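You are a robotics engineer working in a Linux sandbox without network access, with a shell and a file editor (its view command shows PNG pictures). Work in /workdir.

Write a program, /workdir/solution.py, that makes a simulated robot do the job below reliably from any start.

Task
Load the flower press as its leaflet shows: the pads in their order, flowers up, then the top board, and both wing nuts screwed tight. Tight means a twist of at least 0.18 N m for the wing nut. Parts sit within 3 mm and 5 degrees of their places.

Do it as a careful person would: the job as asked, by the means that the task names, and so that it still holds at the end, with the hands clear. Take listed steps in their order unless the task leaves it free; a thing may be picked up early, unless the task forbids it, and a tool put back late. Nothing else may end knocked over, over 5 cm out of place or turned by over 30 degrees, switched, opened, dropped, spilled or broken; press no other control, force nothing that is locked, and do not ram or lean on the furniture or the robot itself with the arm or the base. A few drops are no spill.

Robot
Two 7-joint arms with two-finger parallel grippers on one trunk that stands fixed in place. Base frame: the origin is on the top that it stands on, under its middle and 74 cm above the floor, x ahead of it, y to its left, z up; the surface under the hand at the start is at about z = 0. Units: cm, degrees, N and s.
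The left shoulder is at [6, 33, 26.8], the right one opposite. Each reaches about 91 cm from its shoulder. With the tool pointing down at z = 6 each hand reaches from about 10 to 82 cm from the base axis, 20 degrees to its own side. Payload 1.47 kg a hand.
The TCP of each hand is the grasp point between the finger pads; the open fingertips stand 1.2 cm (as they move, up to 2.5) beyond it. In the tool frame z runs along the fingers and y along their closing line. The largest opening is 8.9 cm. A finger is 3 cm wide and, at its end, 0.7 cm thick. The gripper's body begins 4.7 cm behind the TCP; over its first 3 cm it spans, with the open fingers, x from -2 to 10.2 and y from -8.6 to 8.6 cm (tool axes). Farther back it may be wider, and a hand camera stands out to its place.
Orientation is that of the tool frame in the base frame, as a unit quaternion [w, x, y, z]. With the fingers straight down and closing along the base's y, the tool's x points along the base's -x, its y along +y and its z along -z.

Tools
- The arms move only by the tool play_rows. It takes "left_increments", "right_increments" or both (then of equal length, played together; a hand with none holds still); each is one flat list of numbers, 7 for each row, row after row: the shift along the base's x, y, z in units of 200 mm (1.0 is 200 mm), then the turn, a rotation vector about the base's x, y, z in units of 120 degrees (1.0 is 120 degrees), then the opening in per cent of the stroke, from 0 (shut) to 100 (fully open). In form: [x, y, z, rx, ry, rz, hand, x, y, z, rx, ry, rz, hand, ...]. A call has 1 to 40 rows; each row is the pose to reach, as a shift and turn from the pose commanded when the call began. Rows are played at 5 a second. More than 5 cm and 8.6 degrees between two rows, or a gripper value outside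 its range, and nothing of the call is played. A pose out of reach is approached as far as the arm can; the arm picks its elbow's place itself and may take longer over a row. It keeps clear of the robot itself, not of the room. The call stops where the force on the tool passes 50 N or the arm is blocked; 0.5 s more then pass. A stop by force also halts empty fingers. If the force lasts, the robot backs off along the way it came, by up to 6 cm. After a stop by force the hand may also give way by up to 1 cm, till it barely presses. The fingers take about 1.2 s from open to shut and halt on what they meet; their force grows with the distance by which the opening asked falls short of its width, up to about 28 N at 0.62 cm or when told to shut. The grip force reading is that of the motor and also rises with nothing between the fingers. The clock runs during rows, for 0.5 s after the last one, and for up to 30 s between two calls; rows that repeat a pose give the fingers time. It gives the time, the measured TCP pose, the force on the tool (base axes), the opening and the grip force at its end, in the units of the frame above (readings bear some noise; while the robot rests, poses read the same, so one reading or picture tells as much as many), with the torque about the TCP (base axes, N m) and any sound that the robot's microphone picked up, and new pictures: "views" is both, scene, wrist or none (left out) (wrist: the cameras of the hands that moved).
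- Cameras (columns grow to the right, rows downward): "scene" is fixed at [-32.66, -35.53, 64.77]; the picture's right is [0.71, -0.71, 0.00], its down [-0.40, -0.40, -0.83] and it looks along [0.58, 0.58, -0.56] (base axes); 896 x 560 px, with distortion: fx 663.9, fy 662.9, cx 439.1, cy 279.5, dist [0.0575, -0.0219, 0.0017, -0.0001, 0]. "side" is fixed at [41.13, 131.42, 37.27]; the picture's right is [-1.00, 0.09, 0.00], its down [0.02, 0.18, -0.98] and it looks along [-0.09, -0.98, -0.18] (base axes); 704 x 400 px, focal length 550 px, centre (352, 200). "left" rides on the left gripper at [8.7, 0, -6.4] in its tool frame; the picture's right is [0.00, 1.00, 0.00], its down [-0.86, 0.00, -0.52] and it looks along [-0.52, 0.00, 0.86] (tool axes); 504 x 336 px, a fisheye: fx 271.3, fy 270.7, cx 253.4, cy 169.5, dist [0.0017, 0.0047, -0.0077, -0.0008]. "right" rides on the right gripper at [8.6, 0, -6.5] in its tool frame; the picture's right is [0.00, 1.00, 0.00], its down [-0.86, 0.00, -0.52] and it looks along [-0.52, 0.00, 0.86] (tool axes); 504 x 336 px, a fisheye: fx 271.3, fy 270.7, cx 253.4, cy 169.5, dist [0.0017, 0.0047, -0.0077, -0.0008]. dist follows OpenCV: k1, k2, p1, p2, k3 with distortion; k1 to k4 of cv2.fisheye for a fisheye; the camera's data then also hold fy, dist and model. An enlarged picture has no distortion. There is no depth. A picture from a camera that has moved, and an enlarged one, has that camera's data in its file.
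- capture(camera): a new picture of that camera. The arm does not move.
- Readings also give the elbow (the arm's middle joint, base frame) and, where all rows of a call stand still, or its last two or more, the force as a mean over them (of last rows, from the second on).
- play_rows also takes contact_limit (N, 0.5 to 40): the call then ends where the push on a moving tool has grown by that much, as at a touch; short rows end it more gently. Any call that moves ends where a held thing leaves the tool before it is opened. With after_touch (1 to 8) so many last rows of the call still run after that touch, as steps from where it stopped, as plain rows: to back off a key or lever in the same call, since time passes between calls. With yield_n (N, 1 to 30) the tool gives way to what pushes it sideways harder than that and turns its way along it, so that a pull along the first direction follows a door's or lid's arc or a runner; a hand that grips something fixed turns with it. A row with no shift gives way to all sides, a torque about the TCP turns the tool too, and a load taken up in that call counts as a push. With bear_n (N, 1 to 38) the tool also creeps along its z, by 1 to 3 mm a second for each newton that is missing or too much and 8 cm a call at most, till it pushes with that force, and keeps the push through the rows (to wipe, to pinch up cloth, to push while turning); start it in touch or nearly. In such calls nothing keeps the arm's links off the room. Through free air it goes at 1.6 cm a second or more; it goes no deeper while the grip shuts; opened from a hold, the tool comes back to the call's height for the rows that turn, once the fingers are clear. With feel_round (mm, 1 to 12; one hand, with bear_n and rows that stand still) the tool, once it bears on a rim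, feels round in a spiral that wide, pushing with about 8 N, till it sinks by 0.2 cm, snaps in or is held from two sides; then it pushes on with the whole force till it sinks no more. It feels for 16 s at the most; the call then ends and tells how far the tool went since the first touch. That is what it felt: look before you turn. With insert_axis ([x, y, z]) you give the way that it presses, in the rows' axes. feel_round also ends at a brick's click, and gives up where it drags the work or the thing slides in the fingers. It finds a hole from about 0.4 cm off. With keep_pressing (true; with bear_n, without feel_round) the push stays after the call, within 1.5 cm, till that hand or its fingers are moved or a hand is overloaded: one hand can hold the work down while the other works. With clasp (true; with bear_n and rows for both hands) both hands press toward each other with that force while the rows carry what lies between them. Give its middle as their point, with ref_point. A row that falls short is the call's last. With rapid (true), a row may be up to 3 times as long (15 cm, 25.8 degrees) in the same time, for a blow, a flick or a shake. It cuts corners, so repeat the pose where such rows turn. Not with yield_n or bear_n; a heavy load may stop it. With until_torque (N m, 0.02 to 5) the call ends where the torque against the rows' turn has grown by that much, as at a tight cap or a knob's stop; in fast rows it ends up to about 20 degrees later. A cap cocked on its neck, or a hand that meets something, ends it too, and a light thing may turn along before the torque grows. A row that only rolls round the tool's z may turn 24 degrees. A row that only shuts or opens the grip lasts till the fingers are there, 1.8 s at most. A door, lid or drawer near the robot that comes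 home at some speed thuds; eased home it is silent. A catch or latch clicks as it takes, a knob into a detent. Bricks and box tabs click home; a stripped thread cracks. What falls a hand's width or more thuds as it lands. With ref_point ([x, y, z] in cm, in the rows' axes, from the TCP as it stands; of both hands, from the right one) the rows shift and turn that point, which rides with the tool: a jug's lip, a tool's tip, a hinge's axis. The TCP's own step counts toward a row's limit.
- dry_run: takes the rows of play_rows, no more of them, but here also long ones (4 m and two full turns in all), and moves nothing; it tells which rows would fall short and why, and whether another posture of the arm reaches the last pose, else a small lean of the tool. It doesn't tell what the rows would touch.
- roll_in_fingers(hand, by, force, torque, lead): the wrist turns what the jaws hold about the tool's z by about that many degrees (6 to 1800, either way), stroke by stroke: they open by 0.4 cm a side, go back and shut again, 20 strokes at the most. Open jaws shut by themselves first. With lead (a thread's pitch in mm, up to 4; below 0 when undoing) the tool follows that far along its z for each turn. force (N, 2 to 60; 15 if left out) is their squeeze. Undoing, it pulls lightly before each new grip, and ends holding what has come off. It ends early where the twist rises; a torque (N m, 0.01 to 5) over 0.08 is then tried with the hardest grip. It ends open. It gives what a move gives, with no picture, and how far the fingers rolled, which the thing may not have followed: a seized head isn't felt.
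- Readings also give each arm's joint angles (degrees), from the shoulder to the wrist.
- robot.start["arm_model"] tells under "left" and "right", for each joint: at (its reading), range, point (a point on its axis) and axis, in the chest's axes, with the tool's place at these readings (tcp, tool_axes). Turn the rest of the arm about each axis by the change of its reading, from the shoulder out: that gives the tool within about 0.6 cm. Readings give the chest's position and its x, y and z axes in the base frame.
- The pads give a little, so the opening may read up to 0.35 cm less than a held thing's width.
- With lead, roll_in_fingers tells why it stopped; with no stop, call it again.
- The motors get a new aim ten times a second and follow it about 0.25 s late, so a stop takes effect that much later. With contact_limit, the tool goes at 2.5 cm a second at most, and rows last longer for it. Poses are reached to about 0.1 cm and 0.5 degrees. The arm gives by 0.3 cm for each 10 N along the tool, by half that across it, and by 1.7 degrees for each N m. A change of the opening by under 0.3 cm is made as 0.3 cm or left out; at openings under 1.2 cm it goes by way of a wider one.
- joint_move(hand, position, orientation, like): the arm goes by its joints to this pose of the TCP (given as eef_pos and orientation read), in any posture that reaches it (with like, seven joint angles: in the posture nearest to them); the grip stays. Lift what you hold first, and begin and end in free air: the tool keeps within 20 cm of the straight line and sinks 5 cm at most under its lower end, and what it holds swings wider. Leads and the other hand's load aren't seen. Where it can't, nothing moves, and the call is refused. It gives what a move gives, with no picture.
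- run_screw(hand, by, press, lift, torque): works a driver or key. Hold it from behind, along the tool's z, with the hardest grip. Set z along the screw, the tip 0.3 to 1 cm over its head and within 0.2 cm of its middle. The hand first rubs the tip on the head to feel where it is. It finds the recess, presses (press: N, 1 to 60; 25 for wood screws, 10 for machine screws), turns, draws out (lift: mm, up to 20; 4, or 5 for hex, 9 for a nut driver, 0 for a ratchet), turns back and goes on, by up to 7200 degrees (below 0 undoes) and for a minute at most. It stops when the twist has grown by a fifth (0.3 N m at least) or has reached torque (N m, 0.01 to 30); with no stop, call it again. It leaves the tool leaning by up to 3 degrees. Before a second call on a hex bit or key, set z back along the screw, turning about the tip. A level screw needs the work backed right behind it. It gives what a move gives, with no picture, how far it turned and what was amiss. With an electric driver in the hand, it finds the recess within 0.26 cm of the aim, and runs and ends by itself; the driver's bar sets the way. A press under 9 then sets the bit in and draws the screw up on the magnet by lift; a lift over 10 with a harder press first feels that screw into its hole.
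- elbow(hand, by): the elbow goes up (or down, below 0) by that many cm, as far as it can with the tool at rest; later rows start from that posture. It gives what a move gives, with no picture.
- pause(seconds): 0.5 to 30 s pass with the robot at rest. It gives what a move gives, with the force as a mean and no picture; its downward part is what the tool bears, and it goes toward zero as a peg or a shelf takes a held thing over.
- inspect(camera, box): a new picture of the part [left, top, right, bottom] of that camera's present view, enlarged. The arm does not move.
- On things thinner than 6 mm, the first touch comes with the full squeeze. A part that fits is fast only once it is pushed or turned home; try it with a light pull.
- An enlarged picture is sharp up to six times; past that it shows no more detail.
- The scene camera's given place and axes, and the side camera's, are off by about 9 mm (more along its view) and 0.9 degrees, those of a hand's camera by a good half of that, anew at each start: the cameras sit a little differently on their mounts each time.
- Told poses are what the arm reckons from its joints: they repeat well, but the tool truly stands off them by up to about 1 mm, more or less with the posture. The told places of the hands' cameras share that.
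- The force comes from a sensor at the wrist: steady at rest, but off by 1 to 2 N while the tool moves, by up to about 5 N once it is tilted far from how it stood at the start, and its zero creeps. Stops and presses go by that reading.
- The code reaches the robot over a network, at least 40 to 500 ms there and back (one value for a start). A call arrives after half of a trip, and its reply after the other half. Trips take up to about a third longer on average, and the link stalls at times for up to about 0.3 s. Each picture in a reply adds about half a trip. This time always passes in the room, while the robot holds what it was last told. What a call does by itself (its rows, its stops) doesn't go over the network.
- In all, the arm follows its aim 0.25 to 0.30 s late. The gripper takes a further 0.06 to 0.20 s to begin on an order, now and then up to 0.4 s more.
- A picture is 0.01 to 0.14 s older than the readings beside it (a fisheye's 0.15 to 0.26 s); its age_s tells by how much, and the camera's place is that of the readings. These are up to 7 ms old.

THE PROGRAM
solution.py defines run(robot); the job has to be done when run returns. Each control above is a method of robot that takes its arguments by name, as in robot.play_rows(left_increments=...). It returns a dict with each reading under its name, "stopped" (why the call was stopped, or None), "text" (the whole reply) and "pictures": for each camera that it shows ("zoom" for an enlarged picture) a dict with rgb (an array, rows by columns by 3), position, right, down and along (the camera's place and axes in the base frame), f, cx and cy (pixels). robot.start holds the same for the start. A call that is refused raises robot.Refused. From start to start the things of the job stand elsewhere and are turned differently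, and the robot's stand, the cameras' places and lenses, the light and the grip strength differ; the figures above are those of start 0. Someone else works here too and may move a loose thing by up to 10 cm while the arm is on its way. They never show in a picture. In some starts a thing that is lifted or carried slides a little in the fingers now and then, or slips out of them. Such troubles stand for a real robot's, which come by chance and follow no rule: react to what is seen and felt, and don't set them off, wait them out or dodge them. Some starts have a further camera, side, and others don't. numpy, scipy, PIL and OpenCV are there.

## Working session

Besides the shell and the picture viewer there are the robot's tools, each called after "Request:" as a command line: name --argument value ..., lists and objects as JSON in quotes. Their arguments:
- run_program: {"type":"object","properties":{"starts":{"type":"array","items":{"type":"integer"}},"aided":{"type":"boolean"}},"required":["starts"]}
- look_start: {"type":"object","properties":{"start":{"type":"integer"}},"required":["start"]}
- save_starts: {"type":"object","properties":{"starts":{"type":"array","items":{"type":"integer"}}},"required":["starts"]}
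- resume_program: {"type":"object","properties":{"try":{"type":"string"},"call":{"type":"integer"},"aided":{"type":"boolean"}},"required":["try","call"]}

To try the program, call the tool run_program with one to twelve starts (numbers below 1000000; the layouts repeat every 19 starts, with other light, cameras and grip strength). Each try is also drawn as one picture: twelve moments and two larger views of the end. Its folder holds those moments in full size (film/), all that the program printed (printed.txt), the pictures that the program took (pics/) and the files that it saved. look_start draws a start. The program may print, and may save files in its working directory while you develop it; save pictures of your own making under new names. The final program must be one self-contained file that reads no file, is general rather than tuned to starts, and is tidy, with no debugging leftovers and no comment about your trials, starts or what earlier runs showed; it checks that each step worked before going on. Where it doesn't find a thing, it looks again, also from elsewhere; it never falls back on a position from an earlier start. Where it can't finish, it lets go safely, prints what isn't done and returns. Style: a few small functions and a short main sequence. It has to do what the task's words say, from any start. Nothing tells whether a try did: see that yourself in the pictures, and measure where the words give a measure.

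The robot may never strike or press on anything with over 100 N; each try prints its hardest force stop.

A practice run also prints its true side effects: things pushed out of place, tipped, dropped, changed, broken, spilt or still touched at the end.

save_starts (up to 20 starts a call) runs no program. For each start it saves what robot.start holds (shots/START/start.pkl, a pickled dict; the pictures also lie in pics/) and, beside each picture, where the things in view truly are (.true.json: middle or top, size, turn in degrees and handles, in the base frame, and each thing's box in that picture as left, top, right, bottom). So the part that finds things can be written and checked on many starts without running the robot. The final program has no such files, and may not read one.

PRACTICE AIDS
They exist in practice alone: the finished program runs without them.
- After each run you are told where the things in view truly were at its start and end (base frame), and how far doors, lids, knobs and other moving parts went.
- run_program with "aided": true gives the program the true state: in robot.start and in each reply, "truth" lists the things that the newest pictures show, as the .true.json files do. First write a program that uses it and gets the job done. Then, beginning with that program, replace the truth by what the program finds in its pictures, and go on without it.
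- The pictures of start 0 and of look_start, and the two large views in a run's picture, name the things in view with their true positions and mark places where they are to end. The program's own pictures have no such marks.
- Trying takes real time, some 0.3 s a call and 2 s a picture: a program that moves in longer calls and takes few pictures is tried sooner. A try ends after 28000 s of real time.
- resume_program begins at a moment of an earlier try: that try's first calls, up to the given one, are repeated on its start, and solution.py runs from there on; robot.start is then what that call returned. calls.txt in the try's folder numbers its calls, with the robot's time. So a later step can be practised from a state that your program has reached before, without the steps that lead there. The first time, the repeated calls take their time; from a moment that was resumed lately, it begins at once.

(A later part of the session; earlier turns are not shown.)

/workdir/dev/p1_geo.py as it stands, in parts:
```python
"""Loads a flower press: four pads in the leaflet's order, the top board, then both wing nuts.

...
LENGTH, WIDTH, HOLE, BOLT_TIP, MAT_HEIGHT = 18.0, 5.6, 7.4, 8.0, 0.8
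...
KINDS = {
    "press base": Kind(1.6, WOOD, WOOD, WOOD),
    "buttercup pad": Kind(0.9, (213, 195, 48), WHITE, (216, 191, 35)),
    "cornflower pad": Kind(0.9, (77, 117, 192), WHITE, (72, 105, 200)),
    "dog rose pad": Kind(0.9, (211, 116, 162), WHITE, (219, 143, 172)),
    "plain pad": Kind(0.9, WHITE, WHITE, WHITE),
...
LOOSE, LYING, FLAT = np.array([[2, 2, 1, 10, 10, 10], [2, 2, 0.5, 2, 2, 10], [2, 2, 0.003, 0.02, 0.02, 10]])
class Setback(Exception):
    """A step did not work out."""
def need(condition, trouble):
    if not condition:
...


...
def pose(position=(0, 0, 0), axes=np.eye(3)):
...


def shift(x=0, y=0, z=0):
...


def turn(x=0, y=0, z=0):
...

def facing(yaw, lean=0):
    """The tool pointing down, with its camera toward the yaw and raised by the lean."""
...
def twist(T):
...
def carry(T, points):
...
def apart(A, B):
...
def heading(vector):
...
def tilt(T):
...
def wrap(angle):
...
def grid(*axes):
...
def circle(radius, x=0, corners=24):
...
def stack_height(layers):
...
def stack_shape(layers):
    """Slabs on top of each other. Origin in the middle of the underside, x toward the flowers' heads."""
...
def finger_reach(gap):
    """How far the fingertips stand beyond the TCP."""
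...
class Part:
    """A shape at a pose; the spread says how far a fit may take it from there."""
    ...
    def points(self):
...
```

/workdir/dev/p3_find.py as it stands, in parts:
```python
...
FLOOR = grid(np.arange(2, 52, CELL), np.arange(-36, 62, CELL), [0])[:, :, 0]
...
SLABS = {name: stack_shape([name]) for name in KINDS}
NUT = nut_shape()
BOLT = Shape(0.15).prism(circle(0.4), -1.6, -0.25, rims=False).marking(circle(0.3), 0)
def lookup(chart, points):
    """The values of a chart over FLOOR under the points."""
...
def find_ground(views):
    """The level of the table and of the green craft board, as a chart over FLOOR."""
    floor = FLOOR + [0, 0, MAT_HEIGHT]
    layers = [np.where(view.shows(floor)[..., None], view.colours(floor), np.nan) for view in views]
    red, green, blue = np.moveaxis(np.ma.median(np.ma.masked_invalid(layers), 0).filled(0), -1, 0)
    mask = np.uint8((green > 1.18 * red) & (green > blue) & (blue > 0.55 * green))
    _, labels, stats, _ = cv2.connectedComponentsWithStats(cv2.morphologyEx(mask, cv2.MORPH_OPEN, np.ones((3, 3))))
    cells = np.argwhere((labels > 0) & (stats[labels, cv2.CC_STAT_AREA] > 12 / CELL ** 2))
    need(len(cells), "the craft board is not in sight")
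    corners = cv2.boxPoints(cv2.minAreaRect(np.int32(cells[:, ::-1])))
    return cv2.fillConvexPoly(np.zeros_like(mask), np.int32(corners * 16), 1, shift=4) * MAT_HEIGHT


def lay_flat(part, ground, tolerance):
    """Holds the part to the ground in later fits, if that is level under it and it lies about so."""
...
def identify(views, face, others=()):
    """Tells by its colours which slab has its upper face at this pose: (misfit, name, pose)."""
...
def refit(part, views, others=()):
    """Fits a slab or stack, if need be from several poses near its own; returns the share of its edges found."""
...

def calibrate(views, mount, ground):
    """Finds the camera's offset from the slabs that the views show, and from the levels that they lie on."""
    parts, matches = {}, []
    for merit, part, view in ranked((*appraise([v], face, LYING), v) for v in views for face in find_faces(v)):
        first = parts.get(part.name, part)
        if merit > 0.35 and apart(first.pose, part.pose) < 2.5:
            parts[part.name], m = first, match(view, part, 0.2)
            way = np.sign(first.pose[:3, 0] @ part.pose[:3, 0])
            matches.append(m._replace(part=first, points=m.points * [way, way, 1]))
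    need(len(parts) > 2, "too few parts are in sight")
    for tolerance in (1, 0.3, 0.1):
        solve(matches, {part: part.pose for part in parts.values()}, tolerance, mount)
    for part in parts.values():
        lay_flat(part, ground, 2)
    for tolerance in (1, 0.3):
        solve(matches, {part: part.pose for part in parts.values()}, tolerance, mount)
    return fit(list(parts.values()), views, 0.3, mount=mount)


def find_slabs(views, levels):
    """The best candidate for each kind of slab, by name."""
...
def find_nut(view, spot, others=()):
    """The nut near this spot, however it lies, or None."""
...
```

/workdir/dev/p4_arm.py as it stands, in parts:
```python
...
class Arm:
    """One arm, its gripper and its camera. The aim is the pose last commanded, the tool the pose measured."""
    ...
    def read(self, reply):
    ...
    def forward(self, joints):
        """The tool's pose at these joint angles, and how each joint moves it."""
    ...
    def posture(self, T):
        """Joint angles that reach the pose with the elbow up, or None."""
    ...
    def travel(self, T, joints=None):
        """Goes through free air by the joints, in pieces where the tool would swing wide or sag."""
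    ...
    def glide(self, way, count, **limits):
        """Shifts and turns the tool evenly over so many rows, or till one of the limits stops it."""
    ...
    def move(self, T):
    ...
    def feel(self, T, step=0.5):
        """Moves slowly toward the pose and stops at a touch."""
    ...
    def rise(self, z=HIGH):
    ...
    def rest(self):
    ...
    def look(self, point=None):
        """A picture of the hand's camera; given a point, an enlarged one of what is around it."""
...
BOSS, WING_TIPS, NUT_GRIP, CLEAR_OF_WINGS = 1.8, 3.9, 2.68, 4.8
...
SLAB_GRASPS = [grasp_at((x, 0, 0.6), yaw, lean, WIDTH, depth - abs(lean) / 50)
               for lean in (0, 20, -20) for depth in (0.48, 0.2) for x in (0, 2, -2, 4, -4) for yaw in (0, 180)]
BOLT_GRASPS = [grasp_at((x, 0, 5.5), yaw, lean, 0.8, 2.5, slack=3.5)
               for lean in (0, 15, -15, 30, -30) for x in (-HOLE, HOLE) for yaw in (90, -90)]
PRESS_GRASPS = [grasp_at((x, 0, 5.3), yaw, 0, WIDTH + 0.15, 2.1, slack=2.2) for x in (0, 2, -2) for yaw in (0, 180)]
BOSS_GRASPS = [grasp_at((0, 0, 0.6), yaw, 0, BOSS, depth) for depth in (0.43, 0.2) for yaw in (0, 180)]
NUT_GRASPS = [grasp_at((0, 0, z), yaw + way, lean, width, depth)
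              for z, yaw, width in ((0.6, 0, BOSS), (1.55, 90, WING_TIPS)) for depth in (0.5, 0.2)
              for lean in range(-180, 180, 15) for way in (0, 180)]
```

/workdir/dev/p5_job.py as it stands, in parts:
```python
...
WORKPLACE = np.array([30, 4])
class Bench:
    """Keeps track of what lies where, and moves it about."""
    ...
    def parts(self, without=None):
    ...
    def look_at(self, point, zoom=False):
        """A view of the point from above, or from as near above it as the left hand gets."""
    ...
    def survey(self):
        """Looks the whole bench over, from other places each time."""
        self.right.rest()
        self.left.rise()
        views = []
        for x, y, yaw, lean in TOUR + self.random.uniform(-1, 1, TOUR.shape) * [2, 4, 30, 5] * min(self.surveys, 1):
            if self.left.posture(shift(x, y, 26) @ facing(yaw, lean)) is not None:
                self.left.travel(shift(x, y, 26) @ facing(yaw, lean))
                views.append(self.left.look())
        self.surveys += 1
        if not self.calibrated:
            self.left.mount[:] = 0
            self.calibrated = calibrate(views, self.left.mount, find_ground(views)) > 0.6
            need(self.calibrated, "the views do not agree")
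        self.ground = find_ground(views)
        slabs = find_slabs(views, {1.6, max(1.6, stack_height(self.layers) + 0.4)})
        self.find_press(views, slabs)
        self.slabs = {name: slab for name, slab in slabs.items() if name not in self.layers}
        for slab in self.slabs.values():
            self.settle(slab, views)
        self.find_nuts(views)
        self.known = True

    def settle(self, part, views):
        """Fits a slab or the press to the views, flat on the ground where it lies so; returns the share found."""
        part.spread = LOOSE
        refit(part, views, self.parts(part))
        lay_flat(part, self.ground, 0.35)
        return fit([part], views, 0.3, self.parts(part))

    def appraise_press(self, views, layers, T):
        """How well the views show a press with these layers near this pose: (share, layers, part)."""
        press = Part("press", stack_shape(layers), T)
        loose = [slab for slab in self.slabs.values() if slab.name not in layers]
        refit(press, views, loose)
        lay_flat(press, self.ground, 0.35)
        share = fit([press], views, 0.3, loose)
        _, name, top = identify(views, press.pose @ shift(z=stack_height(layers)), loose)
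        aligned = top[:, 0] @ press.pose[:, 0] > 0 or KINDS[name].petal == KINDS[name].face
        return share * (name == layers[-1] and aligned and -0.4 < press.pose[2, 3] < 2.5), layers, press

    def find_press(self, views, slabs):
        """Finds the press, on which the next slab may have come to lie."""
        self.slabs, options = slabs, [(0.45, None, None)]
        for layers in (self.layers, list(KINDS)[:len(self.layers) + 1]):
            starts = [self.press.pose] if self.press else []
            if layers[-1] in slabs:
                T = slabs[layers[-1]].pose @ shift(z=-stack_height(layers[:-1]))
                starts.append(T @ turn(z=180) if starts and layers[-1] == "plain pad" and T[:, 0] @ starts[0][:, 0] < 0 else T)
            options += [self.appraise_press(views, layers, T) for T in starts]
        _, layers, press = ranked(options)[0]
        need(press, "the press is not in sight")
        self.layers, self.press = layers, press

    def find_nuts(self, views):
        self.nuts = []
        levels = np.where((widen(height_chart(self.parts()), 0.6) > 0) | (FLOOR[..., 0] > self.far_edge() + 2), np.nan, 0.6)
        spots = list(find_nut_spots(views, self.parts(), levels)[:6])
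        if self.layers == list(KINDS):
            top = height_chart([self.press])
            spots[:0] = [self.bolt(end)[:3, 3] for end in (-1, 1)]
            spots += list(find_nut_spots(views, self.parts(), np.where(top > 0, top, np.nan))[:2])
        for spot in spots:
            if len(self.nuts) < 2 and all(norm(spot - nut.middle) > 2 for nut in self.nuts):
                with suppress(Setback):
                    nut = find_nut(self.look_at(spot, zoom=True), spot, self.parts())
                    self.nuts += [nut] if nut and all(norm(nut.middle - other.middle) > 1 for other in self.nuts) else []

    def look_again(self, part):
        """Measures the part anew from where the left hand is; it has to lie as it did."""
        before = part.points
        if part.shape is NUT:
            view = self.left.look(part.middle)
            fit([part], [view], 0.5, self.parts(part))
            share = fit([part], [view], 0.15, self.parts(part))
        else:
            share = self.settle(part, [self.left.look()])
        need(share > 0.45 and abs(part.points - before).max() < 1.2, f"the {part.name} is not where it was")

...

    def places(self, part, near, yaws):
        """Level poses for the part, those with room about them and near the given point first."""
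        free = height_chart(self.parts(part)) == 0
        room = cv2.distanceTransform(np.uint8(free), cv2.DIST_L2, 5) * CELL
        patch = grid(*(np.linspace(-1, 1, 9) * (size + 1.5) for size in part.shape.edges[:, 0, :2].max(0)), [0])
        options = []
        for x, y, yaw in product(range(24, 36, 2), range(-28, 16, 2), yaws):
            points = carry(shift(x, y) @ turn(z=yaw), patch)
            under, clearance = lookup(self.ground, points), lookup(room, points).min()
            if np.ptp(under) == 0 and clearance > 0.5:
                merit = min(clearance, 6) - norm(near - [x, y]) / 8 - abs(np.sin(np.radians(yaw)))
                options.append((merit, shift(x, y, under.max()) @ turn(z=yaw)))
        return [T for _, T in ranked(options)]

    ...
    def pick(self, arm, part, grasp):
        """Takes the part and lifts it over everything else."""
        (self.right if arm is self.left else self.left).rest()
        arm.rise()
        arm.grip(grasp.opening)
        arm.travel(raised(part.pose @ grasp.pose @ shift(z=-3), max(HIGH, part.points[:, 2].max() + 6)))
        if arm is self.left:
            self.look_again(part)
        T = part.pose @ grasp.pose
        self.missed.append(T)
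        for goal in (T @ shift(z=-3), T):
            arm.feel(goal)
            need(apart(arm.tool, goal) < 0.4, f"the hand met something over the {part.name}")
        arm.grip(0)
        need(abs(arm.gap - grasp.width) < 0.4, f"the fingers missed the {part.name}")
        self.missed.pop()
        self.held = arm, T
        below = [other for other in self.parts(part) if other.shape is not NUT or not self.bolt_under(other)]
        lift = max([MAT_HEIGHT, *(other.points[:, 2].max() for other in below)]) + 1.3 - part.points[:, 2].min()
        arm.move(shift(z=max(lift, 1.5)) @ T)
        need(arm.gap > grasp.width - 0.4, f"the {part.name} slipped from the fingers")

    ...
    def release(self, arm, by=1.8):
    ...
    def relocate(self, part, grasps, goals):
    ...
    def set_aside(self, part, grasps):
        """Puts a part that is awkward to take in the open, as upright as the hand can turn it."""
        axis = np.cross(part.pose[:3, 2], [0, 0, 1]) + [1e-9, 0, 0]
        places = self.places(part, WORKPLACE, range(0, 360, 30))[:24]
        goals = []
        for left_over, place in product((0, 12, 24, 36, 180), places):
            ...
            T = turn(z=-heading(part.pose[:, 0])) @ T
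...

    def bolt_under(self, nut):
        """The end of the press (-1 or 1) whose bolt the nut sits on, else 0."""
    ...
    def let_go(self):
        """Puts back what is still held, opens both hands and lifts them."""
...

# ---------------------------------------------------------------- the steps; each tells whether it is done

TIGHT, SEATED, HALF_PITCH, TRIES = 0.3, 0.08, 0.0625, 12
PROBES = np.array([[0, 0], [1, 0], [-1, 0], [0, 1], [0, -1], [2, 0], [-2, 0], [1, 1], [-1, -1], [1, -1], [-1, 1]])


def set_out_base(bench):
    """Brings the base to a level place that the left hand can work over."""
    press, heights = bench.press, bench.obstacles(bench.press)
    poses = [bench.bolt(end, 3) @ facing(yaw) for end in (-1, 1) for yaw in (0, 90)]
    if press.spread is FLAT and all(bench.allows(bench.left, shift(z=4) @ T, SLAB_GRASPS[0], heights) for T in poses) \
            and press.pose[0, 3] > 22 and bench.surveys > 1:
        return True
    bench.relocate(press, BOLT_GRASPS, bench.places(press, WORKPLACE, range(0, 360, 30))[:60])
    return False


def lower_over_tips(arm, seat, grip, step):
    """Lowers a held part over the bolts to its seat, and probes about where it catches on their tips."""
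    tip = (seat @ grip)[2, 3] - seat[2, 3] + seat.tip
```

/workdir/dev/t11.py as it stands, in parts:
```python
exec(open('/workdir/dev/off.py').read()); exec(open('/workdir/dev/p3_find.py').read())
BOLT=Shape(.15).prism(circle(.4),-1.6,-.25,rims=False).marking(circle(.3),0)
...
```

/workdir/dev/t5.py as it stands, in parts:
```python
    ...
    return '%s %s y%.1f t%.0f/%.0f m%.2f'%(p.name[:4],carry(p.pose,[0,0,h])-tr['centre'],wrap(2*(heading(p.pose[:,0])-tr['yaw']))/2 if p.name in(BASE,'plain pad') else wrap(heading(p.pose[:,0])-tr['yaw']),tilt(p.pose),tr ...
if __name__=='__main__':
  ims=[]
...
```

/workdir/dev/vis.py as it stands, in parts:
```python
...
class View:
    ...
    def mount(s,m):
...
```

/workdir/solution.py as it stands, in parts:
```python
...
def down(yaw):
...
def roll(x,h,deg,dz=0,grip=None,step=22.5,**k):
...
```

```bash
cd /workdir && python3 - <<'E'
s=open('dev/p5_job.py').read()
s=s[:s.index('# ---------------------------------------------------------------- the steps')]
a=s.index('    def appraise_press('); b=s.index('    def find_nuts(')
s=s[:a]+'''    def appraise_press(self, views, layers, T):
        """How well the views show a press with these layers near this pose: (share, part)."""
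        kind, loose = KINDS[layers[-1]], [slab for slab in self.slabs.values() if slab.name not in layers]
        if kind.petal == kind.face and self.press and T[:, 0] @ self.press.pose[:, 0] < 0:
            T = T @ turn(z=180)
        press = Part("press", stack_shape(layers), T)
        share = settle(press, views, self.ground, loose)
        _, name, top = identify(views, press.pose @ shift(z=stack_height(layers)), loose)
        aligned = kind.petal == kind.face or top[:, 0] @ press.pose[:, 0] > 0
        return share * (name == layers[-1] and aligned and -0.4 < press.pose[2, 3] < 2.5), press

    def find_press(self, views):
        """Finds the press, with the next slab on it or without."""
        for layers in (list(KINDS)[:len(self.layers) + 1], self.layers):
            starts = [self.press.pose] if self.press else []
            if layers[-1] in self.slabs:
                starts.append(self.slabs[layers[-1]].pose @ shift(z=-stack_height(layers[:-1])))
            for T in starts:
                share, press = self.appraise_press(views, layers, T)
                if share > 0.5:
                    self.layers, self.press = layers, press
                    self.slabs = {name: slab for name, slab in self.slabs.items() if name not in layers}
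                    return
        raise Setback("the press is not to be seen as it should be")

    def check_press(self):
        self.find_press([self.look_at(self.press.pose[:3, 3] + [0, 0, 5])])

'''+s[b:]
a=s.index('    def settle('); b=s.index('    def appraise_press(')
s=s[:a]+s[b:]
s=s.replace('''        slabs = find_slabs(views, {1.6, max(1.6, stack_height(self.layers) + 0.4)})
        self.find_press(views, slabs)
        self.slabs = {name: slab for name, slab in slabs.items() if name not in self.layers}
        for slab in self.slabs.values():
            self.settle(slab, views)
''','''        self.slabs = find_slabs(views, {1.6, stack_height(self.layers)})
        self.find_press(views)
''')
s=s.replace("share = self.settle(part, [self.left.look()])","share = settle(part, [self.left.look()], self.ground, self.parts(part))")
s=s.replace('''                merit = min(clearance, 6) - norm(near - [x, y]) / 8 - abs(np.sin(np.radians(yaw)))
''','''                effort = norm(WORKPLACE - [x, y]) / 8 + abs(wrap(yaw - heading(part.pose[:, 0]))) / 300
                merit = min(clearance, 6) - effort - abs(np.sin(np.radians(yaw)))
''')
s=s.replace("def places(self, part, near, yaws):","def places(self, part, yaws=range(0, 360, 30)):").replace("near the given point first","near the workplace first")
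s=s.replace("self.places(part, WORKPLACE, range(0, 360, 30))[:24]","self.places(part)[:24]")
s=s.replace("below = [other for other in self.parts(part) if other.shape is not NUT or not self.bolt_under(other)]","below = [other for other in self.parts(part) if not (part is self.press and self.bolt_under(other))]")
s+='''# ---------------------------------------------------------------- the steps; each tells whether it is done

TIGHT, SEATED, NUT_DROP, TRIES = 0.3, 0.08, 0.75, 12
PROBES = 0.14 * np.array([[0, 0], [1, 0], [-1, 0], [0, 1], [0, -1], [2, 0], [-2, 0], [1, 1], [-1, -1], [1, -1], [-1, 1]])


def set_out_base(bench):
    """Brings the base to a level place where the left hand can work over it."""
    press = bench.press
    if press.spread is FLAT and press.pose[0, 3] > 22 and norm(press.points[:, :2] - bench.left.foot, axis=1).min() > 24:
        press.pose = press.pose @ turn(z=180 * (press.pose[0, 0] < 0))
        return True
    bench.relocate(press, BOLT_GRASPS, bench.places(press)[:80])
    return False


def thread_slab(bench, slab, grip):
    """Measures the held slab beside the press and lowers it over the bolts; tells whether it went down."""
    arm, press = bench.left, bench.press
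    arm.rise((press.pose @ shift(z=BOLT_TIP + 1.3) @ grip)[2, 3])
    sides = [press.pose @ shift(0, y, BOLT_TIP + 1.3) @ grip for y in (-8.5, 8.5)]
    arm.travel(min(sides, key=lambda T: apart(T, arm.tool) + 100 * (arm.posture(T) is None)))
    view = arm.look()
    slab.pose, slab.spread = arm.tool @ inv(grip), LOOSE
    need(arm.gap > WIDTH - 0.4 and refit(slab, [view]) > 0.5, f"the {slab.name} is not in the fingers as it was")
    need(refit(press, [view], [slab]) > 0.45, "the press is not where it was")
    grip[:] = inv(slab.pose) @ arm.tool
    slab.pose = press.pose @ shift(z=stack_height(bench.layers))
    arm.move(press.pose @ shift(z=BOLT_TIP + 1.3) @ grip)
    arm.feel(shift(z=-0.4) @ slab.pose @ grip, step=0.4)
    return (arm.tool @ inv(grip))[2, 3] < slab.pose[2, 3] + 0.6


def load(bench, name):
    if name not in bench.layers:
        need(name in bench.slabs, f"the {name} is not in sight")
        slab, seat = bench.slabs[name], bench.press.pose @ shift(z=stack_height(bench.layers))
        plan = bench.plan(slab, SLAB_GRASPS, [seat], [bench.left])
        if plan is None:
            bench.set_aside(slab, SLAB_GRASPS)
            return False
        arm, grasp, _ = plan
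        bench.pick(arm, slab, grasp)
        grip = grasp.pose.copy()
        need(any(thread_slab(bench, slab, grip) for _ in range(3)), f"the {name} does not go over the bolts")
        bench.release(arm)
        bench.check_press()
        need(name in bench.layers, f"the {name} does not lie on the press")
    return True


def thread_nut(bench, nut, grasp, seat):
    """Measures the held nut over its bolt and lowers it, probing about where it catches on the tip."""
    arm, bolt = bench.left, Part("bolt", BOLT, shift(z=NUT_DROP) @ seat, FLAT)
    arm.travel(shift(z=1.5) @ bolt.pose @ grasp.pose)
    view = arm.look(bolt.pose[:3, 3] + [0, 0, 1])
    nut.pose = arm.tool @ inv(grasp.pose)
    for part, others in ((nut, []), (bolt, [nut])):
        fit([part], [view], 0.5, others)
        need(fit([part], [view], 0.12, others) > 0.5, f"the {part.name} is not where it should be")
    grip, nut.pose = inv(nut.pose) @ arm.tool, shift(*bolt.pose[:2, 3] - seat[:2, 3]) @ seat
    for probe in PROBES:
        T = nut.pose @ shift(*probe) @ grip
        arm.move(shift(z=NUT_DROP + 0.4) @ T)
        arm.feel(shift(z=-0.4) @ T, step=0.2)
        if arm.tool[2, 3] < T[2, 3] + NUT_DROP / 2:
            return True
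    return False


def grip_nut(bench, end, height):
    """Closes the left hand on the nut of this bolt, with the fingertips this far above the top board."""
    arm, tip = bench.left, bench.bolt(end)[:3, 3]
    arm.rise()
    arm.grip(CLEAR_OF_WINGS)
    arm.travel(pose(tip + [0, 0, 9]) @ facing(90))
    nut = find_nut(arm.look(tip), tip, [bench.press])
    need(nut and bench.bolt_under(nut) == end, "no wing nut sits on the bolt")
    level = bench.bolt(end, stack_height(KINDS))[2, 3] + height + finger_reach(BOSS)
    T = shift(*nut.pose[:2, 3], level) @ facing((heading(nut.pose[:, 0]) + 90) % 180 - 90)
    arm.travel(shift(z=4) @ T)
    arm.feel(T)
    need(apart(arm.tool, T) < 0.4, "the hand met something over the wing nut")
    arm.grip(0)
    need(abs(arm.gap - BOSS) < 0.4, "the fingers missed the wing nut")
    return T[:3, 3]


def stroke(arm, station, torque, pace, sink):
    """Turns the gripped nut on, by half a turn at most; tells whether the twist reached the torque."""
    swing = heading(arm.aim[:, 0]) + 90
    if swing < 10:
        arm.grip(CLEAR_OF_WINGS)
        arm.glide(np.r_[station - arm.aim[:3, 3], 0, 0, 180 - max(swing, 0)], 8)
        arm.grip(0)
        swing = heading(arm.aim[:, 0]) + 90
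    need(abs(arm.gap - BOSS) < 0.5, "the fingers lost the wing nut")
    arm.glide(np.array([0, 0, -sink * swing / 180, 0, 0, -swing]), swing / pace,
              until_torque=max(0.03, float(torque - arm.moment[2])))
    return bool(arm.stopped)


def start_nut(bench, end):
    """Puts a wing nut on this bolt and turns it till a light pull shows that the thread holds."""
    arm = bench.left
    if end not in map(bench.bolt_under, bench.nuts):
        loose = [nut for nut in bench.nuts if not bench.bolt_under(nut)]
        need(loose, "a wing nut is not in sight")
        nut = min(loose, key=lambda nut: tilt(nut.pose))
        seats = [pose(bench.bolt(end, BOLT_TIP - NUT_DROP)[:3, 3]) @ turn(z=yaw) for yaw in (90, -90)]
        plan = bench.plan(nut, BOSS_GRASPS, seats, [arm])
        if plan is None:
            bench.set_aside(nut, NUT_GRASPS)
            return False
        _, grasp, seat = plan
        bench.pick(arm, nut, grasp)
        need(thread_nut(bench, nut, grasp, seat), "the wing nut does not go over the bolt")
        bench.release(arm)
    station = grip_nut(bench, end, 0.7)
    any(stroke(arm, station, SEATED, 22.5, 0.15) for _ in range(8))
    arm.move(shift(z=0.6) @ arm.aim)
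    pull = -arm.force[2]
    arm.move(shift(z=-0.5) @ arm.aim)
    bench.release(arm, by=3)
    pull += arm.force[2]
    bench.check_press()
    return pull > 0.6


def bring_to_workplace(bench):
    """Brings the loaded press to where both hands get at its ends."""
    press = bench.press
    if press.spread is FLAT and norm(press.pose[:2, 3] - WORKPLACE) < 9 and abs(press.pose[1, 0]) < 0.35:
        return True
    bench.relocate(press, PRESS_GRASPS, bench.places(press, (0, 180))[:20])
    return False


def tighten(bench, end):
    """Turns this nut tight while the right hand keeps the press from turning along."""
    if not bring_to_workplace(bench):
        return False
    left, right = bench.left, bench.right
    station = grip_nut(bench, end, 0.3)
    fence = bench.bolt(-end, 6.4) @ facing(90 + 90 * end, -15)
    right.grip(8)
    right.travel(shift(z=8) @ fence)
    right.feel(fence)
    need(apart(right.tool, fence) < 0.5, "the right hand met something over the press")
    right.grip(WIDTH + 0.5)
    resists = partial(stroke, left, station, TIGHT, 4.5, 0.06)
    tight = any(resists() and resists() for _ in range(20))
    bench.release(left, by=3)
    bench.release(right)
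    right.rest()
    bench.check_press()
    return tight


def attempt(bench, step):
    """Repeats a step till it is done, and looks the bench over after each setback."""
    for _ in range(TRIES):
        try:
            if not bench.known:
                bench.survey()
            if step(bench):
                return True
        except Setback as trouble:
            print("Setback:", trouble)
            bench.let_go()
    return False


def run(robot):
    bench = Bench(robot)
    steps = [("set out the base", set_out_base),
             *((f"load the {name}", partial(load, name=name)) for name in ORDER),
             ("start the first wing nut", partial(start_nut, end=-1)),
             ("start the second wing nut", partial(start_nut, end=1)),
             ("tighten the first wing nut", partial(tighten, end=-1)),
             ("tighten the second wing nut", partial(tighten, end=1)),
             ("check that the first wing nut is still tight", partial(tighten, end=-1))]
    while steps and attempt(bench, steps[0][1]):
        steps.pop(0)
    bench.let_go()
    print("Not done: " + ", ".join(label for label, _ in steps) if steps else "The press is loaded and tight.")
'''
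open('dev/p5_job.py','w').write(s)
s=open('dev/p3_find.py').read()
s=s.replace('''def calibrate(views''','''def settle(part, views, ground, others=()):
    """Fits a slab or stack, flat on the ground where it lies so; returns the share of its edges found."""
    part.spread = LOOSE
    refit(part, views, others)
    lay_flat(part, ground, 0.35)
    return fit([part], views, 0.3, others)


def calibrate(views''')
open('dev/p3_find.py','w').write(s)
E
cat > dev/harness.py <<'E'


# ======== development harness (not part of the final program)
import pickle, time, inspect as _inspect
np.set_printoptions(precision=2, suppress=True, linewidth=220)
_LOG, _TRUTH, _CLOCK = [], {}, [0]
def _where():
    return '<'.join(f.function for f in _inspect.stack()[2:7] if f.function not in ('call', 'glide', '_call', '<genexpr>', '_wrapped', '<lambda>', 'attempt', 'run', '_run'))
_old_call = Arm.call
def _call(self, name, **k):
    r = _old_call(self, name, **k)
    s = self.side; _CLOCK[0] = r.get('clock', _CLOCK[0])
    nuts = [t for t in r.get('truth') or [] if t['name'] == 'wing nut']
    for t in r.get('truth') or []: _TRUTH[t['name']] = t
    if nuts: _TRUTH['nuts'] = nuts
    if name in ('capture', 'inspect'):
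        _LOG.append(dict(tag=_where(), cam=s, pic=list(r['pictures'].values())[0], tool=self.tool, gap=self.gap, mount=self.mount.copy(), truth=r.get('truth'), clock=_CLOCK[0]))
        print('   . %s pic %d %s' % (_CLOCK[0], len(_LOG) - 1, _where()))
    elif name != 'pause':
        q = r[s + '_orientation']; T = pose(r[s + '_eef_pos'], Rotation.from_quat(np.roll(q, -1)).as_matrix())
        extra = [l[:150] for l in r['text'].split('\n') if l and not l.startswith(('left_', 'right_', 'clock', 'chest', 'stopped', 'truth')) and 'joints allow' not in l]
        print('   . %s %s %s %s yaw %.0f lean %.0f F %s Mz %.2f gap %.2f J %s %s %s' % (_CLOCK[0], s[0], _where(), np.array(r[s + '_eef_pos']), heading(T[:, 1]) + 90, 180 - tilt(T), np.array(r[s + '_wrist_force']), r[s + '_moment'][2], r[s + '_finger_gap'], np.round(r[s + '_joint angles']).astype(int), (r['stopped'] or '')[11:75], extra or ''))
    return r
Arm.call = _call
def _err(p):
    if p.shape is NUT:
        c = carry(p.pose, [0, 0, 1.1]); ts = _TRUTH.get('nuts')
        t = min(ts, key=lambda t: norm(c - t['centre'])) if ts else None
    else:
        t = _TRUTH.get(BASE if p.name == 'press' else p.name); c = carry(p.pose, [0, 0, 4 if p.name in ('press', BASE) else KINDS[p.name].thickness / 2])
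    return '%s %s y%.0f t%.0f%s%s' % (p.name[:6], c, heading(p.pose[:, 0]), tilt(p.pose), ' F' * (p.spread is FLAT), '' if t is None else ' err %s y%.1f t%d' % (c - t['centre'], wrap(2 * (heading(p.pose[:, 0]) - t['yaw'])) / 2, t['tilt']))
def _wrap(owner, name, after):
    old = owner[name] if isinstance(owner, dict) else getattr(owner, name)
    def _wrapped(*a, **k):
        t = time.process_time(); r = old(*a, **k); text = after(r, *a, **k)
        if text: print('%s %s [%.1fs] %s' % (_CLOCK[0], name, time.process_time() - t, text))
        return r
    owner.__setitem__(name, _wrapped) if isinstance(owner, dict) else setattr(owner, name, _wrapped)
_G = globals()
_wrap(Bench, 'survey', lambda r, b: 'mount %s layers %d\n      ' % (b.left.mount, len(b.layers)) + '\n      '.join(_err(p) for p in b.parts()))
_wrap(Bench, 'look_again', lambda r, b, p: _err(p))
_wrap(Bench, 'appraise_press', lambda r, b, v, l, T: r[0] and '%d %.2f %s' % (len(l), r[0], _err(r[1])))
_wrap(Bench, 'plan', lambda r, b, p, *a: p.name + (' none' if r is None else ' %s grasp %s w%.1f goal %s y%.0f t%.0f' % (r[0].side, twist(r[1].pose @ turn(x=180)), r[1].width, r[2][:3, 3], heading(r[2][:, 0]), tilt(r[2]))))
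_wrap(_G, 'calibrate', lambda r, *a: '%.2f' % r)
_wrap(_G, 'find_nut', lambda r, v, s, *a: '%s -> %s' % (s, r and _err(r)))
_wrap(_G, 'thread_slab', lambda r, b, s, g: '%s grip %s press %s' % (r, twist(g @ turn(x=180) @ turn(z=180 * (g[0, 0] < 0))), _err(b.press)))
_wrap(_G, 'thread_nut', lambda r, b, n, g, s: '%s bolt-seat %s' % (r, n.pose[:2, 3] - s[:2, 3]))
for _n in ('set_out_base', 'load', 'start_nut', 'tighten'): _wrap(_G, _n, lambda r, b, **k: '==> %s %s' % (r, k))
_old_fit = fit
def fit(parts, views, reach=0.6, others=(), mount=None):
    r = _old_fit(parts, views, reach, others, mount); w = _inspect.stack()[1].function
    if w == 'thread_nut' and reach < 0.2: print('     fit', parts[0].name, '%.2f' % r, 'in tool', twist(inv(views[0].tool @ shift(z=NUT_GRIP) @ turn(x=180)) @ parts[0].pose @ turn(z=180 * (parts[0].pose[:, 0] @ views[0].tool[:, 0] < 0))))
    return r
_run = run
def run(robot):
    try: _run(robot)
    finally:
        pickle.dump(_LOG, open('log.pkl', 'wb')); print('clock', _CLOCK[0], 'cpu %.0f' % time.process_time())
E
cat > dev/build.sh <<'E'
#!/bin/bash
cd /workdir; cat dev/p1_geo.py dev/p2_see.py dev/p3_find.py dev/p4_arm.py dev/p5_job.py > dev/clean.py
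if [ "$1" = clean ]; then cp dev/clean.py solution.py; else cat dev/clean.py dev/harness.py > solution.py; fi
python3 -m py_compile solution.py && wc -l dev/clean.py
E
chmod +x dev/build.sh; dev/build.sh
cat > dev/t20.py <<'E'
import pickle,json,glob,time,sys
exec(open('/workdir/dev/clean.py').read()); np.set_printoptions(precision=1,suppress=True,linewidth=200)
class R:
    class Refused(Exception): pass
def bench_for(k):
    r=R(); r.start=pickle.load(open(f'/workdir/shots/{k}/start.pkl','rb')); b=Bench(r); th={}; nuts=[]
    for f in glob.glob(f'/workdir/shots/{k}/pics/*.true.json'):
        for t in json.load(open(f))['things']:
            if t['name']=='wing nut':
                if all(t['centre']!=n['centre'] for n in nuts): nuts.append(t)
            else: th[t['name']]=t
    m=th['craft board']; l=carry(inv(pose(m['centre'])@turn(z=m['yaw'])),FLOOR); b.ground=((abs(l[...,0])<22.5)&(abs(l[...,1])<14.75))*.8
    def P(t,h):
        o=[pose(t['centre'])@turn(z=t['yaw'])@turn(*np.array(a)*t['tilt'])@shift(z=-h) for a in((1,0,0),(-1,0,0),(0,1,0),(0,-1,0))]
        g=grid([-9,-4,0,4,9],[-2.8,2.8],[0]).reshape(-1,3) if h!=1.1 else np.c_[circle(.9),np.zeros(24)]
        return min(o,key=lambda T:abs((carry(T,g)[:,2]-lookup(b.ground,carry(T,g))).min()))
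    b.press=Part('press',SLABS[BASE],P(th[BASE],4)); b.slabs={n:Part(n,SLABS[n],P(th[n],KINDS[n].thickness/2)) for n in ORDER if n in th}
    b.nuts=[Part('wing nut',NUT,P(t,1.1)) for t in nuts]
    return b
def show(p,plan): return '%s:'%p.name[:4]+('NONE' if plan is None else '%s%s'%(plan[0].side[0],twist(plan[1].pose@turn(x=180)@turn(z=180*(plan[1].pose[0,0]<0)))[[0,2,4]] ))
if __name__=='__main__':
  b=bench_for(0)
  for a in(b.left,b.right): T=a.forward(a.resting)[0]; print(T[:3,3],T[:3,2],a.forward(a.joints)[0][:3,3]-a.tool[:3,3])
  for k in range(19):
    b=bench_for(k); t=time.time(); plan=b.plan(b.press,BOLT_GRASPS,b.places(b.press)[:80],(b.left,b.right)); out=[show(b.press,plan)]
    if plan: b.press.pose=plan[2]; out.append('to %s y%d'%(plan[2][:3,3],heading(plan[2][:,0])))
    for n in ORDER:
        if n in b.slabs: s=b.slabs.pop(n); p=b.plan(s,SLAB_GRASPS,[b.press.pose@shift(z=stack_height(b.layers))],[b.left]); out.append(show(s,p).replace('l[0.  2.3 0. ]','ok'))
        b.layers=b.layers+[n]; b.press.shape=stack_shape(b.layers)
    for n in b.nuts: out.append(show(n,b.plan(n,BOSS_GRASPS,[pose(b.bolt(1,7.25)[:3,3])@turn(z=y) for y in(90,-90)],[b.left]))+str(n.middle))
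    print(k,'%.1fs'%(time.time()-t),*out)
E
python3 dev/t20.py
```

```text
1095 dev/clean.py
[42.5 63.6 36.2] [-0.  0. -1.] [-0.1  0.  -0. ]
[ 35.5 -33.   49.9] [ 0.  0. -1.] [ 0.  -0.   0.1]
0 1.5s pres:l[  7.4   5.5 -11.8] to [ 28. -24.   0.] y-30 butt:ok corn:ok dog :ok plai:ok top :ok wing:l[0.  2.7 0. ][ 14.6 -11.6   0.8] wing:l[0.  2.7 0. ][22.1 -3.1  1.6]
1 1.4s pres:l[-7.4  5.5 23.5] to [ 30. -16.   0.] y0 butt:ok corn:ok dog :l[-0.   2.3  0. ] plai:ok top :ok wing:l[0.  2.7 0. ][24.7  9.6  1.6] wing:l[0.  2.7 0. ][41.2 -3.4  0.8]
2 1.6s pres:l[  7.4   5.5 -11.8] to [ 32. -28.   0.] y180 butt:ok corn:ok dog :ok plai:ok top :ok wing:l[0.  2.7 0. ][ 20.5 -12.5   0.8] wing:l[0.  2.7 0. ][22.3 -0.6  1.6]
3 1.5s pres:l[-7.4  5.5 -0. ] to [ 26. -28.   0.] y150 butt:ok corn:ok dog :ok plai:ok top :ok wing:l[-0.   2.7  0. ][ 15.8 -12.    0.8] wing:l[-0.   2.7  0. ][22.  -3.6  1.6]
4 1.5s pres:l[  7.4   5.5 -11.8] to [ 30. -12.   0.] y180 butt:ok corn:ok dog :ok plai:ok top :ok wing:l[0.  2.7 0. ][25.   6.5  1.6] wing:l[0.  2.7 0. ][25.3  0.1  0.8]
5 1.4s pres:l[-7.4  5.5 -0. ] to [ 30. -22.   0.] y0 butt:ok corn:ok dog :NONE plai:ok top :ok wing:l[0.  2.7 0. ][24.9 -9.2  0.8] wing:l[-0.   2.7  0. ][35.2 -9.6  0.8]
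6 1.5s pres:l[  7.4   5.5 -11.8] to [ 30. -16.   0.] y0 butt:ok corn:ok dog :ok plai:ok top :ok wing:l[0.  2.7 0. ][20.   2.6  1.6] wing:l[0.  2.7 0. ][21.3 -3.6  0.8]
7 1.4s pres:l[  7.4   5.5 -11.8] to [ 30. -26.   0.] y0 butt:ok corn:ok dog :ok plai:ok top :ok wing:NONE[11.4 -5.8  1. ] wing:l[0.  2.7 0. ][ 17.  -11.5   0.8]
8 1.4s pres:l[-7.4  5.5 23.5] to [ 30. -12.   0.] y0 butt:ok corn:ok dog :ok plai:ok top :ok wing:NONE[19.9 18.2  1.6] wing:l[0.  2.7 0. ][20.1  2.4  0.8]
9 1.5s pres:l[  7.4   5.5 -11.8] to [ 30. -22.   0.] y0 butt:ok corn:ok dog :ok plai:ok top :ok wing:l[0.  2.7 0. ][21.3  7.7  1.6] wing:l[0.  2.7 0. ][21.2 -5.3  0.8]
10 1.5s pres:l[ 7.4  5.5 11.8] to [ 24. -16.   0.] y180 butt:ok corn:ok dog :ok plai:ok top :l[-0.   2.3  0. ] wing:l[-0.   2.7  0. ][24.2  9.8  1.6] wing:l[-0.   2.7  0. ][23.  -1.9  0.8]
11 1.8s pres:l[ -7.4   5.5 -11.8] to [ 24. -26.   0.] y180 butt:ok corn:ok dog :ok plai:ok top :ok wing:NONE[42.4 -0.8  1.6] wing:NONE[12.7 -0.7  0.9]
12 1.5s pres:l[  7.4   5.5 -11.8] to [ 34. -18.   0.] y0 butt:ok corn:ok dog :ok plai:ok top :ok wing:l[0.  2.7 0. ][18.5 10.   1.6] wing:l[0.  2.7 0. ][17.6 -9.   0.8]
13 1.4s pres:l[ 7.4  5.5 -0. ] to [ 24. -14.   0.] y-59 butt:ok corn:ok dog :ok plai:ok top :ok wing:l[0.  2.7 0. ][27.1 11.4  1.6] wing:l[0.  2.7 0. ][ 34.7 -10.4   0.8]
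14 1.4s pres:l[-7.4  5.5 23.5] to [ 34. -12.   0.] y-149 butt:ok corn:ok dog :ok plai:ok top :l[2.  2.3 0. ] wing:NONE[13.   6.4  0.8] wing:NONE[13.5 12.2  1.2]
15 1.4s pres:r[-7.4  5.5 11.8] to [ 30. -14.   0.] y180 butt:ok corn:ok dog :ok plai:ok top :ok wing:l[0.  2.7 0. ][25.8  5.9  0.8] wing:NONE[21.1 19.5  1.6]
16 1.4s pres:l[ -7.4   5.5 -11.8] to [ 26. -18.   0.] y150 butt:ok corn:ok dog :ok plai:ok top :ok wing:l[0.  2.7 0. ][22.2 11.2  1.6] wing:l[0.  2.7 0. ][ 37.3 -11.7   0.8]
17 1.3s pres:l[-7.4  5.5 23.5] to [ 30. -12.   0.] y180 butt:ok corn:ok dog :ok plai:ok top :ok wing:l[0.  2.7 0. ][22.7  1.5  0.8] wing:NONE[23.3  9.5  1.2]
18 1.5s pres:l[  7.4   5.5 -11.8] to [ 32. -24.   0.] y0 butt:ok corn:ok dog :ok plai:ok top :ok wing:l[0.  2.7 0. ][20.1 -8.3  0.8] wing:l[0.  2.7 0. ][19.  10.   1.6]
```

```bash
cd /workdir && cat > dev/t21.py <<'E'
exec(open('/workdir/dev/t20.py').read().split("if __name__")[0])
b=bench_for(0); print(b.right.posture(shift(27,-33,56)@facing(0)), b.left.forward(np.array([60,0,-110,80,0,100,0.]))[0][:3,3])
for k in(5,7,8,11,14,15,17):
    b=bench_for(k); b.press.pose=b.plan(b.press,BOLT_GRASPS,b.places(b.press)[:80],(b.left,b.right))[2]
    def rel(part,grasps,goals):
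        t=time.time(); p=b.plan(part,grasps,goals,(b.left,b.right))
        print(k,'%.1fs'%(time.time()-t),show(part,p),part.middle,'tilt %.0f'%tilt(part.pose),p and 'w%.1f hand tilt %.0f -> %s resid %.0f hand %.0f'%(p[1].width,180-tilt(part.pose@p[1].pose),p[2][:3,3],tilt(p[2]),180-tilt(p[2]@p[1].pose)))
    b.relocate=rel
    if k==5: del b.slabs[ORDER[0]],b.slabs[ORDER[1]]; b.set_aside(b.slabs[ORDER[2]],SLAB_GRASPS); continue
    b.slabs={}; b.layers=list(KINDS); b.press.shape=stack_shape(b.layers)
    for n in b.nuts:
        if b.plan(n,BOSS_GRASPS,[pose(b.bolt(1,7.25)[:3,3])@turn(z=y) for y in(90,-90)],[b.left]) is None: b.set_aside(n,NUT_GRASPS)
    if k==7:
        n=b.nuts[0]
        for yaw in range(0,360,60):
            n.pose=shift(30,0,0)@turn(z=yaw)@turn(x=124); n.pose=shift(z=.8*0-n.points[:,2].min()+lookup(b.ground,n.middle))@n.pose; n.pose=shift(y=8)@n.pose; n.pose=shift(z=.8-n.points[:,2].min())@n.pose; b.set_aside(n,NUT_GRASPS)
E
python3 dev/t21.py
```

```text
[  0.  -30.3   0.   85.5  -0.  124.8   0. ] [35.1 67.7 45. ]
5 0.2s dog :r[0.  2.3 0. ] [14.4 18.4  1.4] tilt 0 w5.6 hand tilt 0 -> [30.  12.   0.8] resid 0 hand 0
7 0.2s wing:l[  0.    0.4 -90.7] [11.4 -5.8  1. ] tilt 124 w3.9 hand tilt 4 -> [30.   4.   2.2] resid 124 hand 4
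7 0.4s wing:l[   0.    -0.  -100.8] [30.   7.3  1.7] tilt 124 w3.9 hand tilt 11 -> [30.   4.   2.2] resid 124 hand 11
7 0.3s wing:l[   0.    -0.  -100.8] [30.6  7.7  1.7] tilt 124 w3.9 hand tilt 11 -> [30.   4.   2.2] resid 124 hand 11
7 0.4s wing:l[   0.    -0.  -100.8] [30.6  8.3  1.7] tilt 124 w3.9 hand tilt 11 -> [30.   4.   2.2] resid 124 hand 11
7 0.4s wing:l[   0.    -0.  -100.8] [30.   8.7  1.7] tilt 124 w3.9 hand tilt 11 -> [30.   4.   2.2] resid 124 hand 11
7 0.3s wing:l[   0.    -0.  -100.8] [29.4  8.3  1.7] tilt 124 w3.9 hand tilt 11 -> [30.   4.   2.2] resid 124 hand 11
7 0.4s wing:l[   0.    -0.  -100.8] [29.4  7.7  1.7] tilt 124 w3.9 hand tilt 11 -> [30.   4.   2.2] resid 124 hand 11
8 0.2s wing:l[-0.   3.4 11.8] [19.9 18.2  1.6] tilt 0 w3.9 hand tilt 15 -> [30.  4.  0.] resid 0 hand 15
11 0.2s wing:l[0.  2.6 0. ] [42.4 -0.8  1.6] tilt 0 w1.8 hand tilt 0 -> [30.   4.   0.8] resid 0 hand 0
11 0.2s wing:NONE [12.7 -0.7  0.9] tilt 10 None
14 0.2s wing:l[-0.   3.5 -0. ] [13.   6.4  0.8] tilt 0 w3.9 hand tilt 0 -> [30.  2.  0.] resid 0 hand 0
14 0.2s wing:l[ 0.   2.7 46.7] [13.5 12.2  1.2] tilt 38 w3.9 hand tilt 22 -> [30. 10.  1.] resid 12 hand 48
15 0.2s wing:l[ -0.    3.7 -11.8] [21.1 19.5  1.6] tilt 0 w3.9 hand tilt 15 -> [34. -2.  0.] resid 0 hand 15
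17 0.2s wing:l[ 0.   3.2 23.5] [23.3  9.5  1.2] tilt 33 w3.9 hand tilt 3 -> [34.  4.  0.] resid 0 hand 30
```

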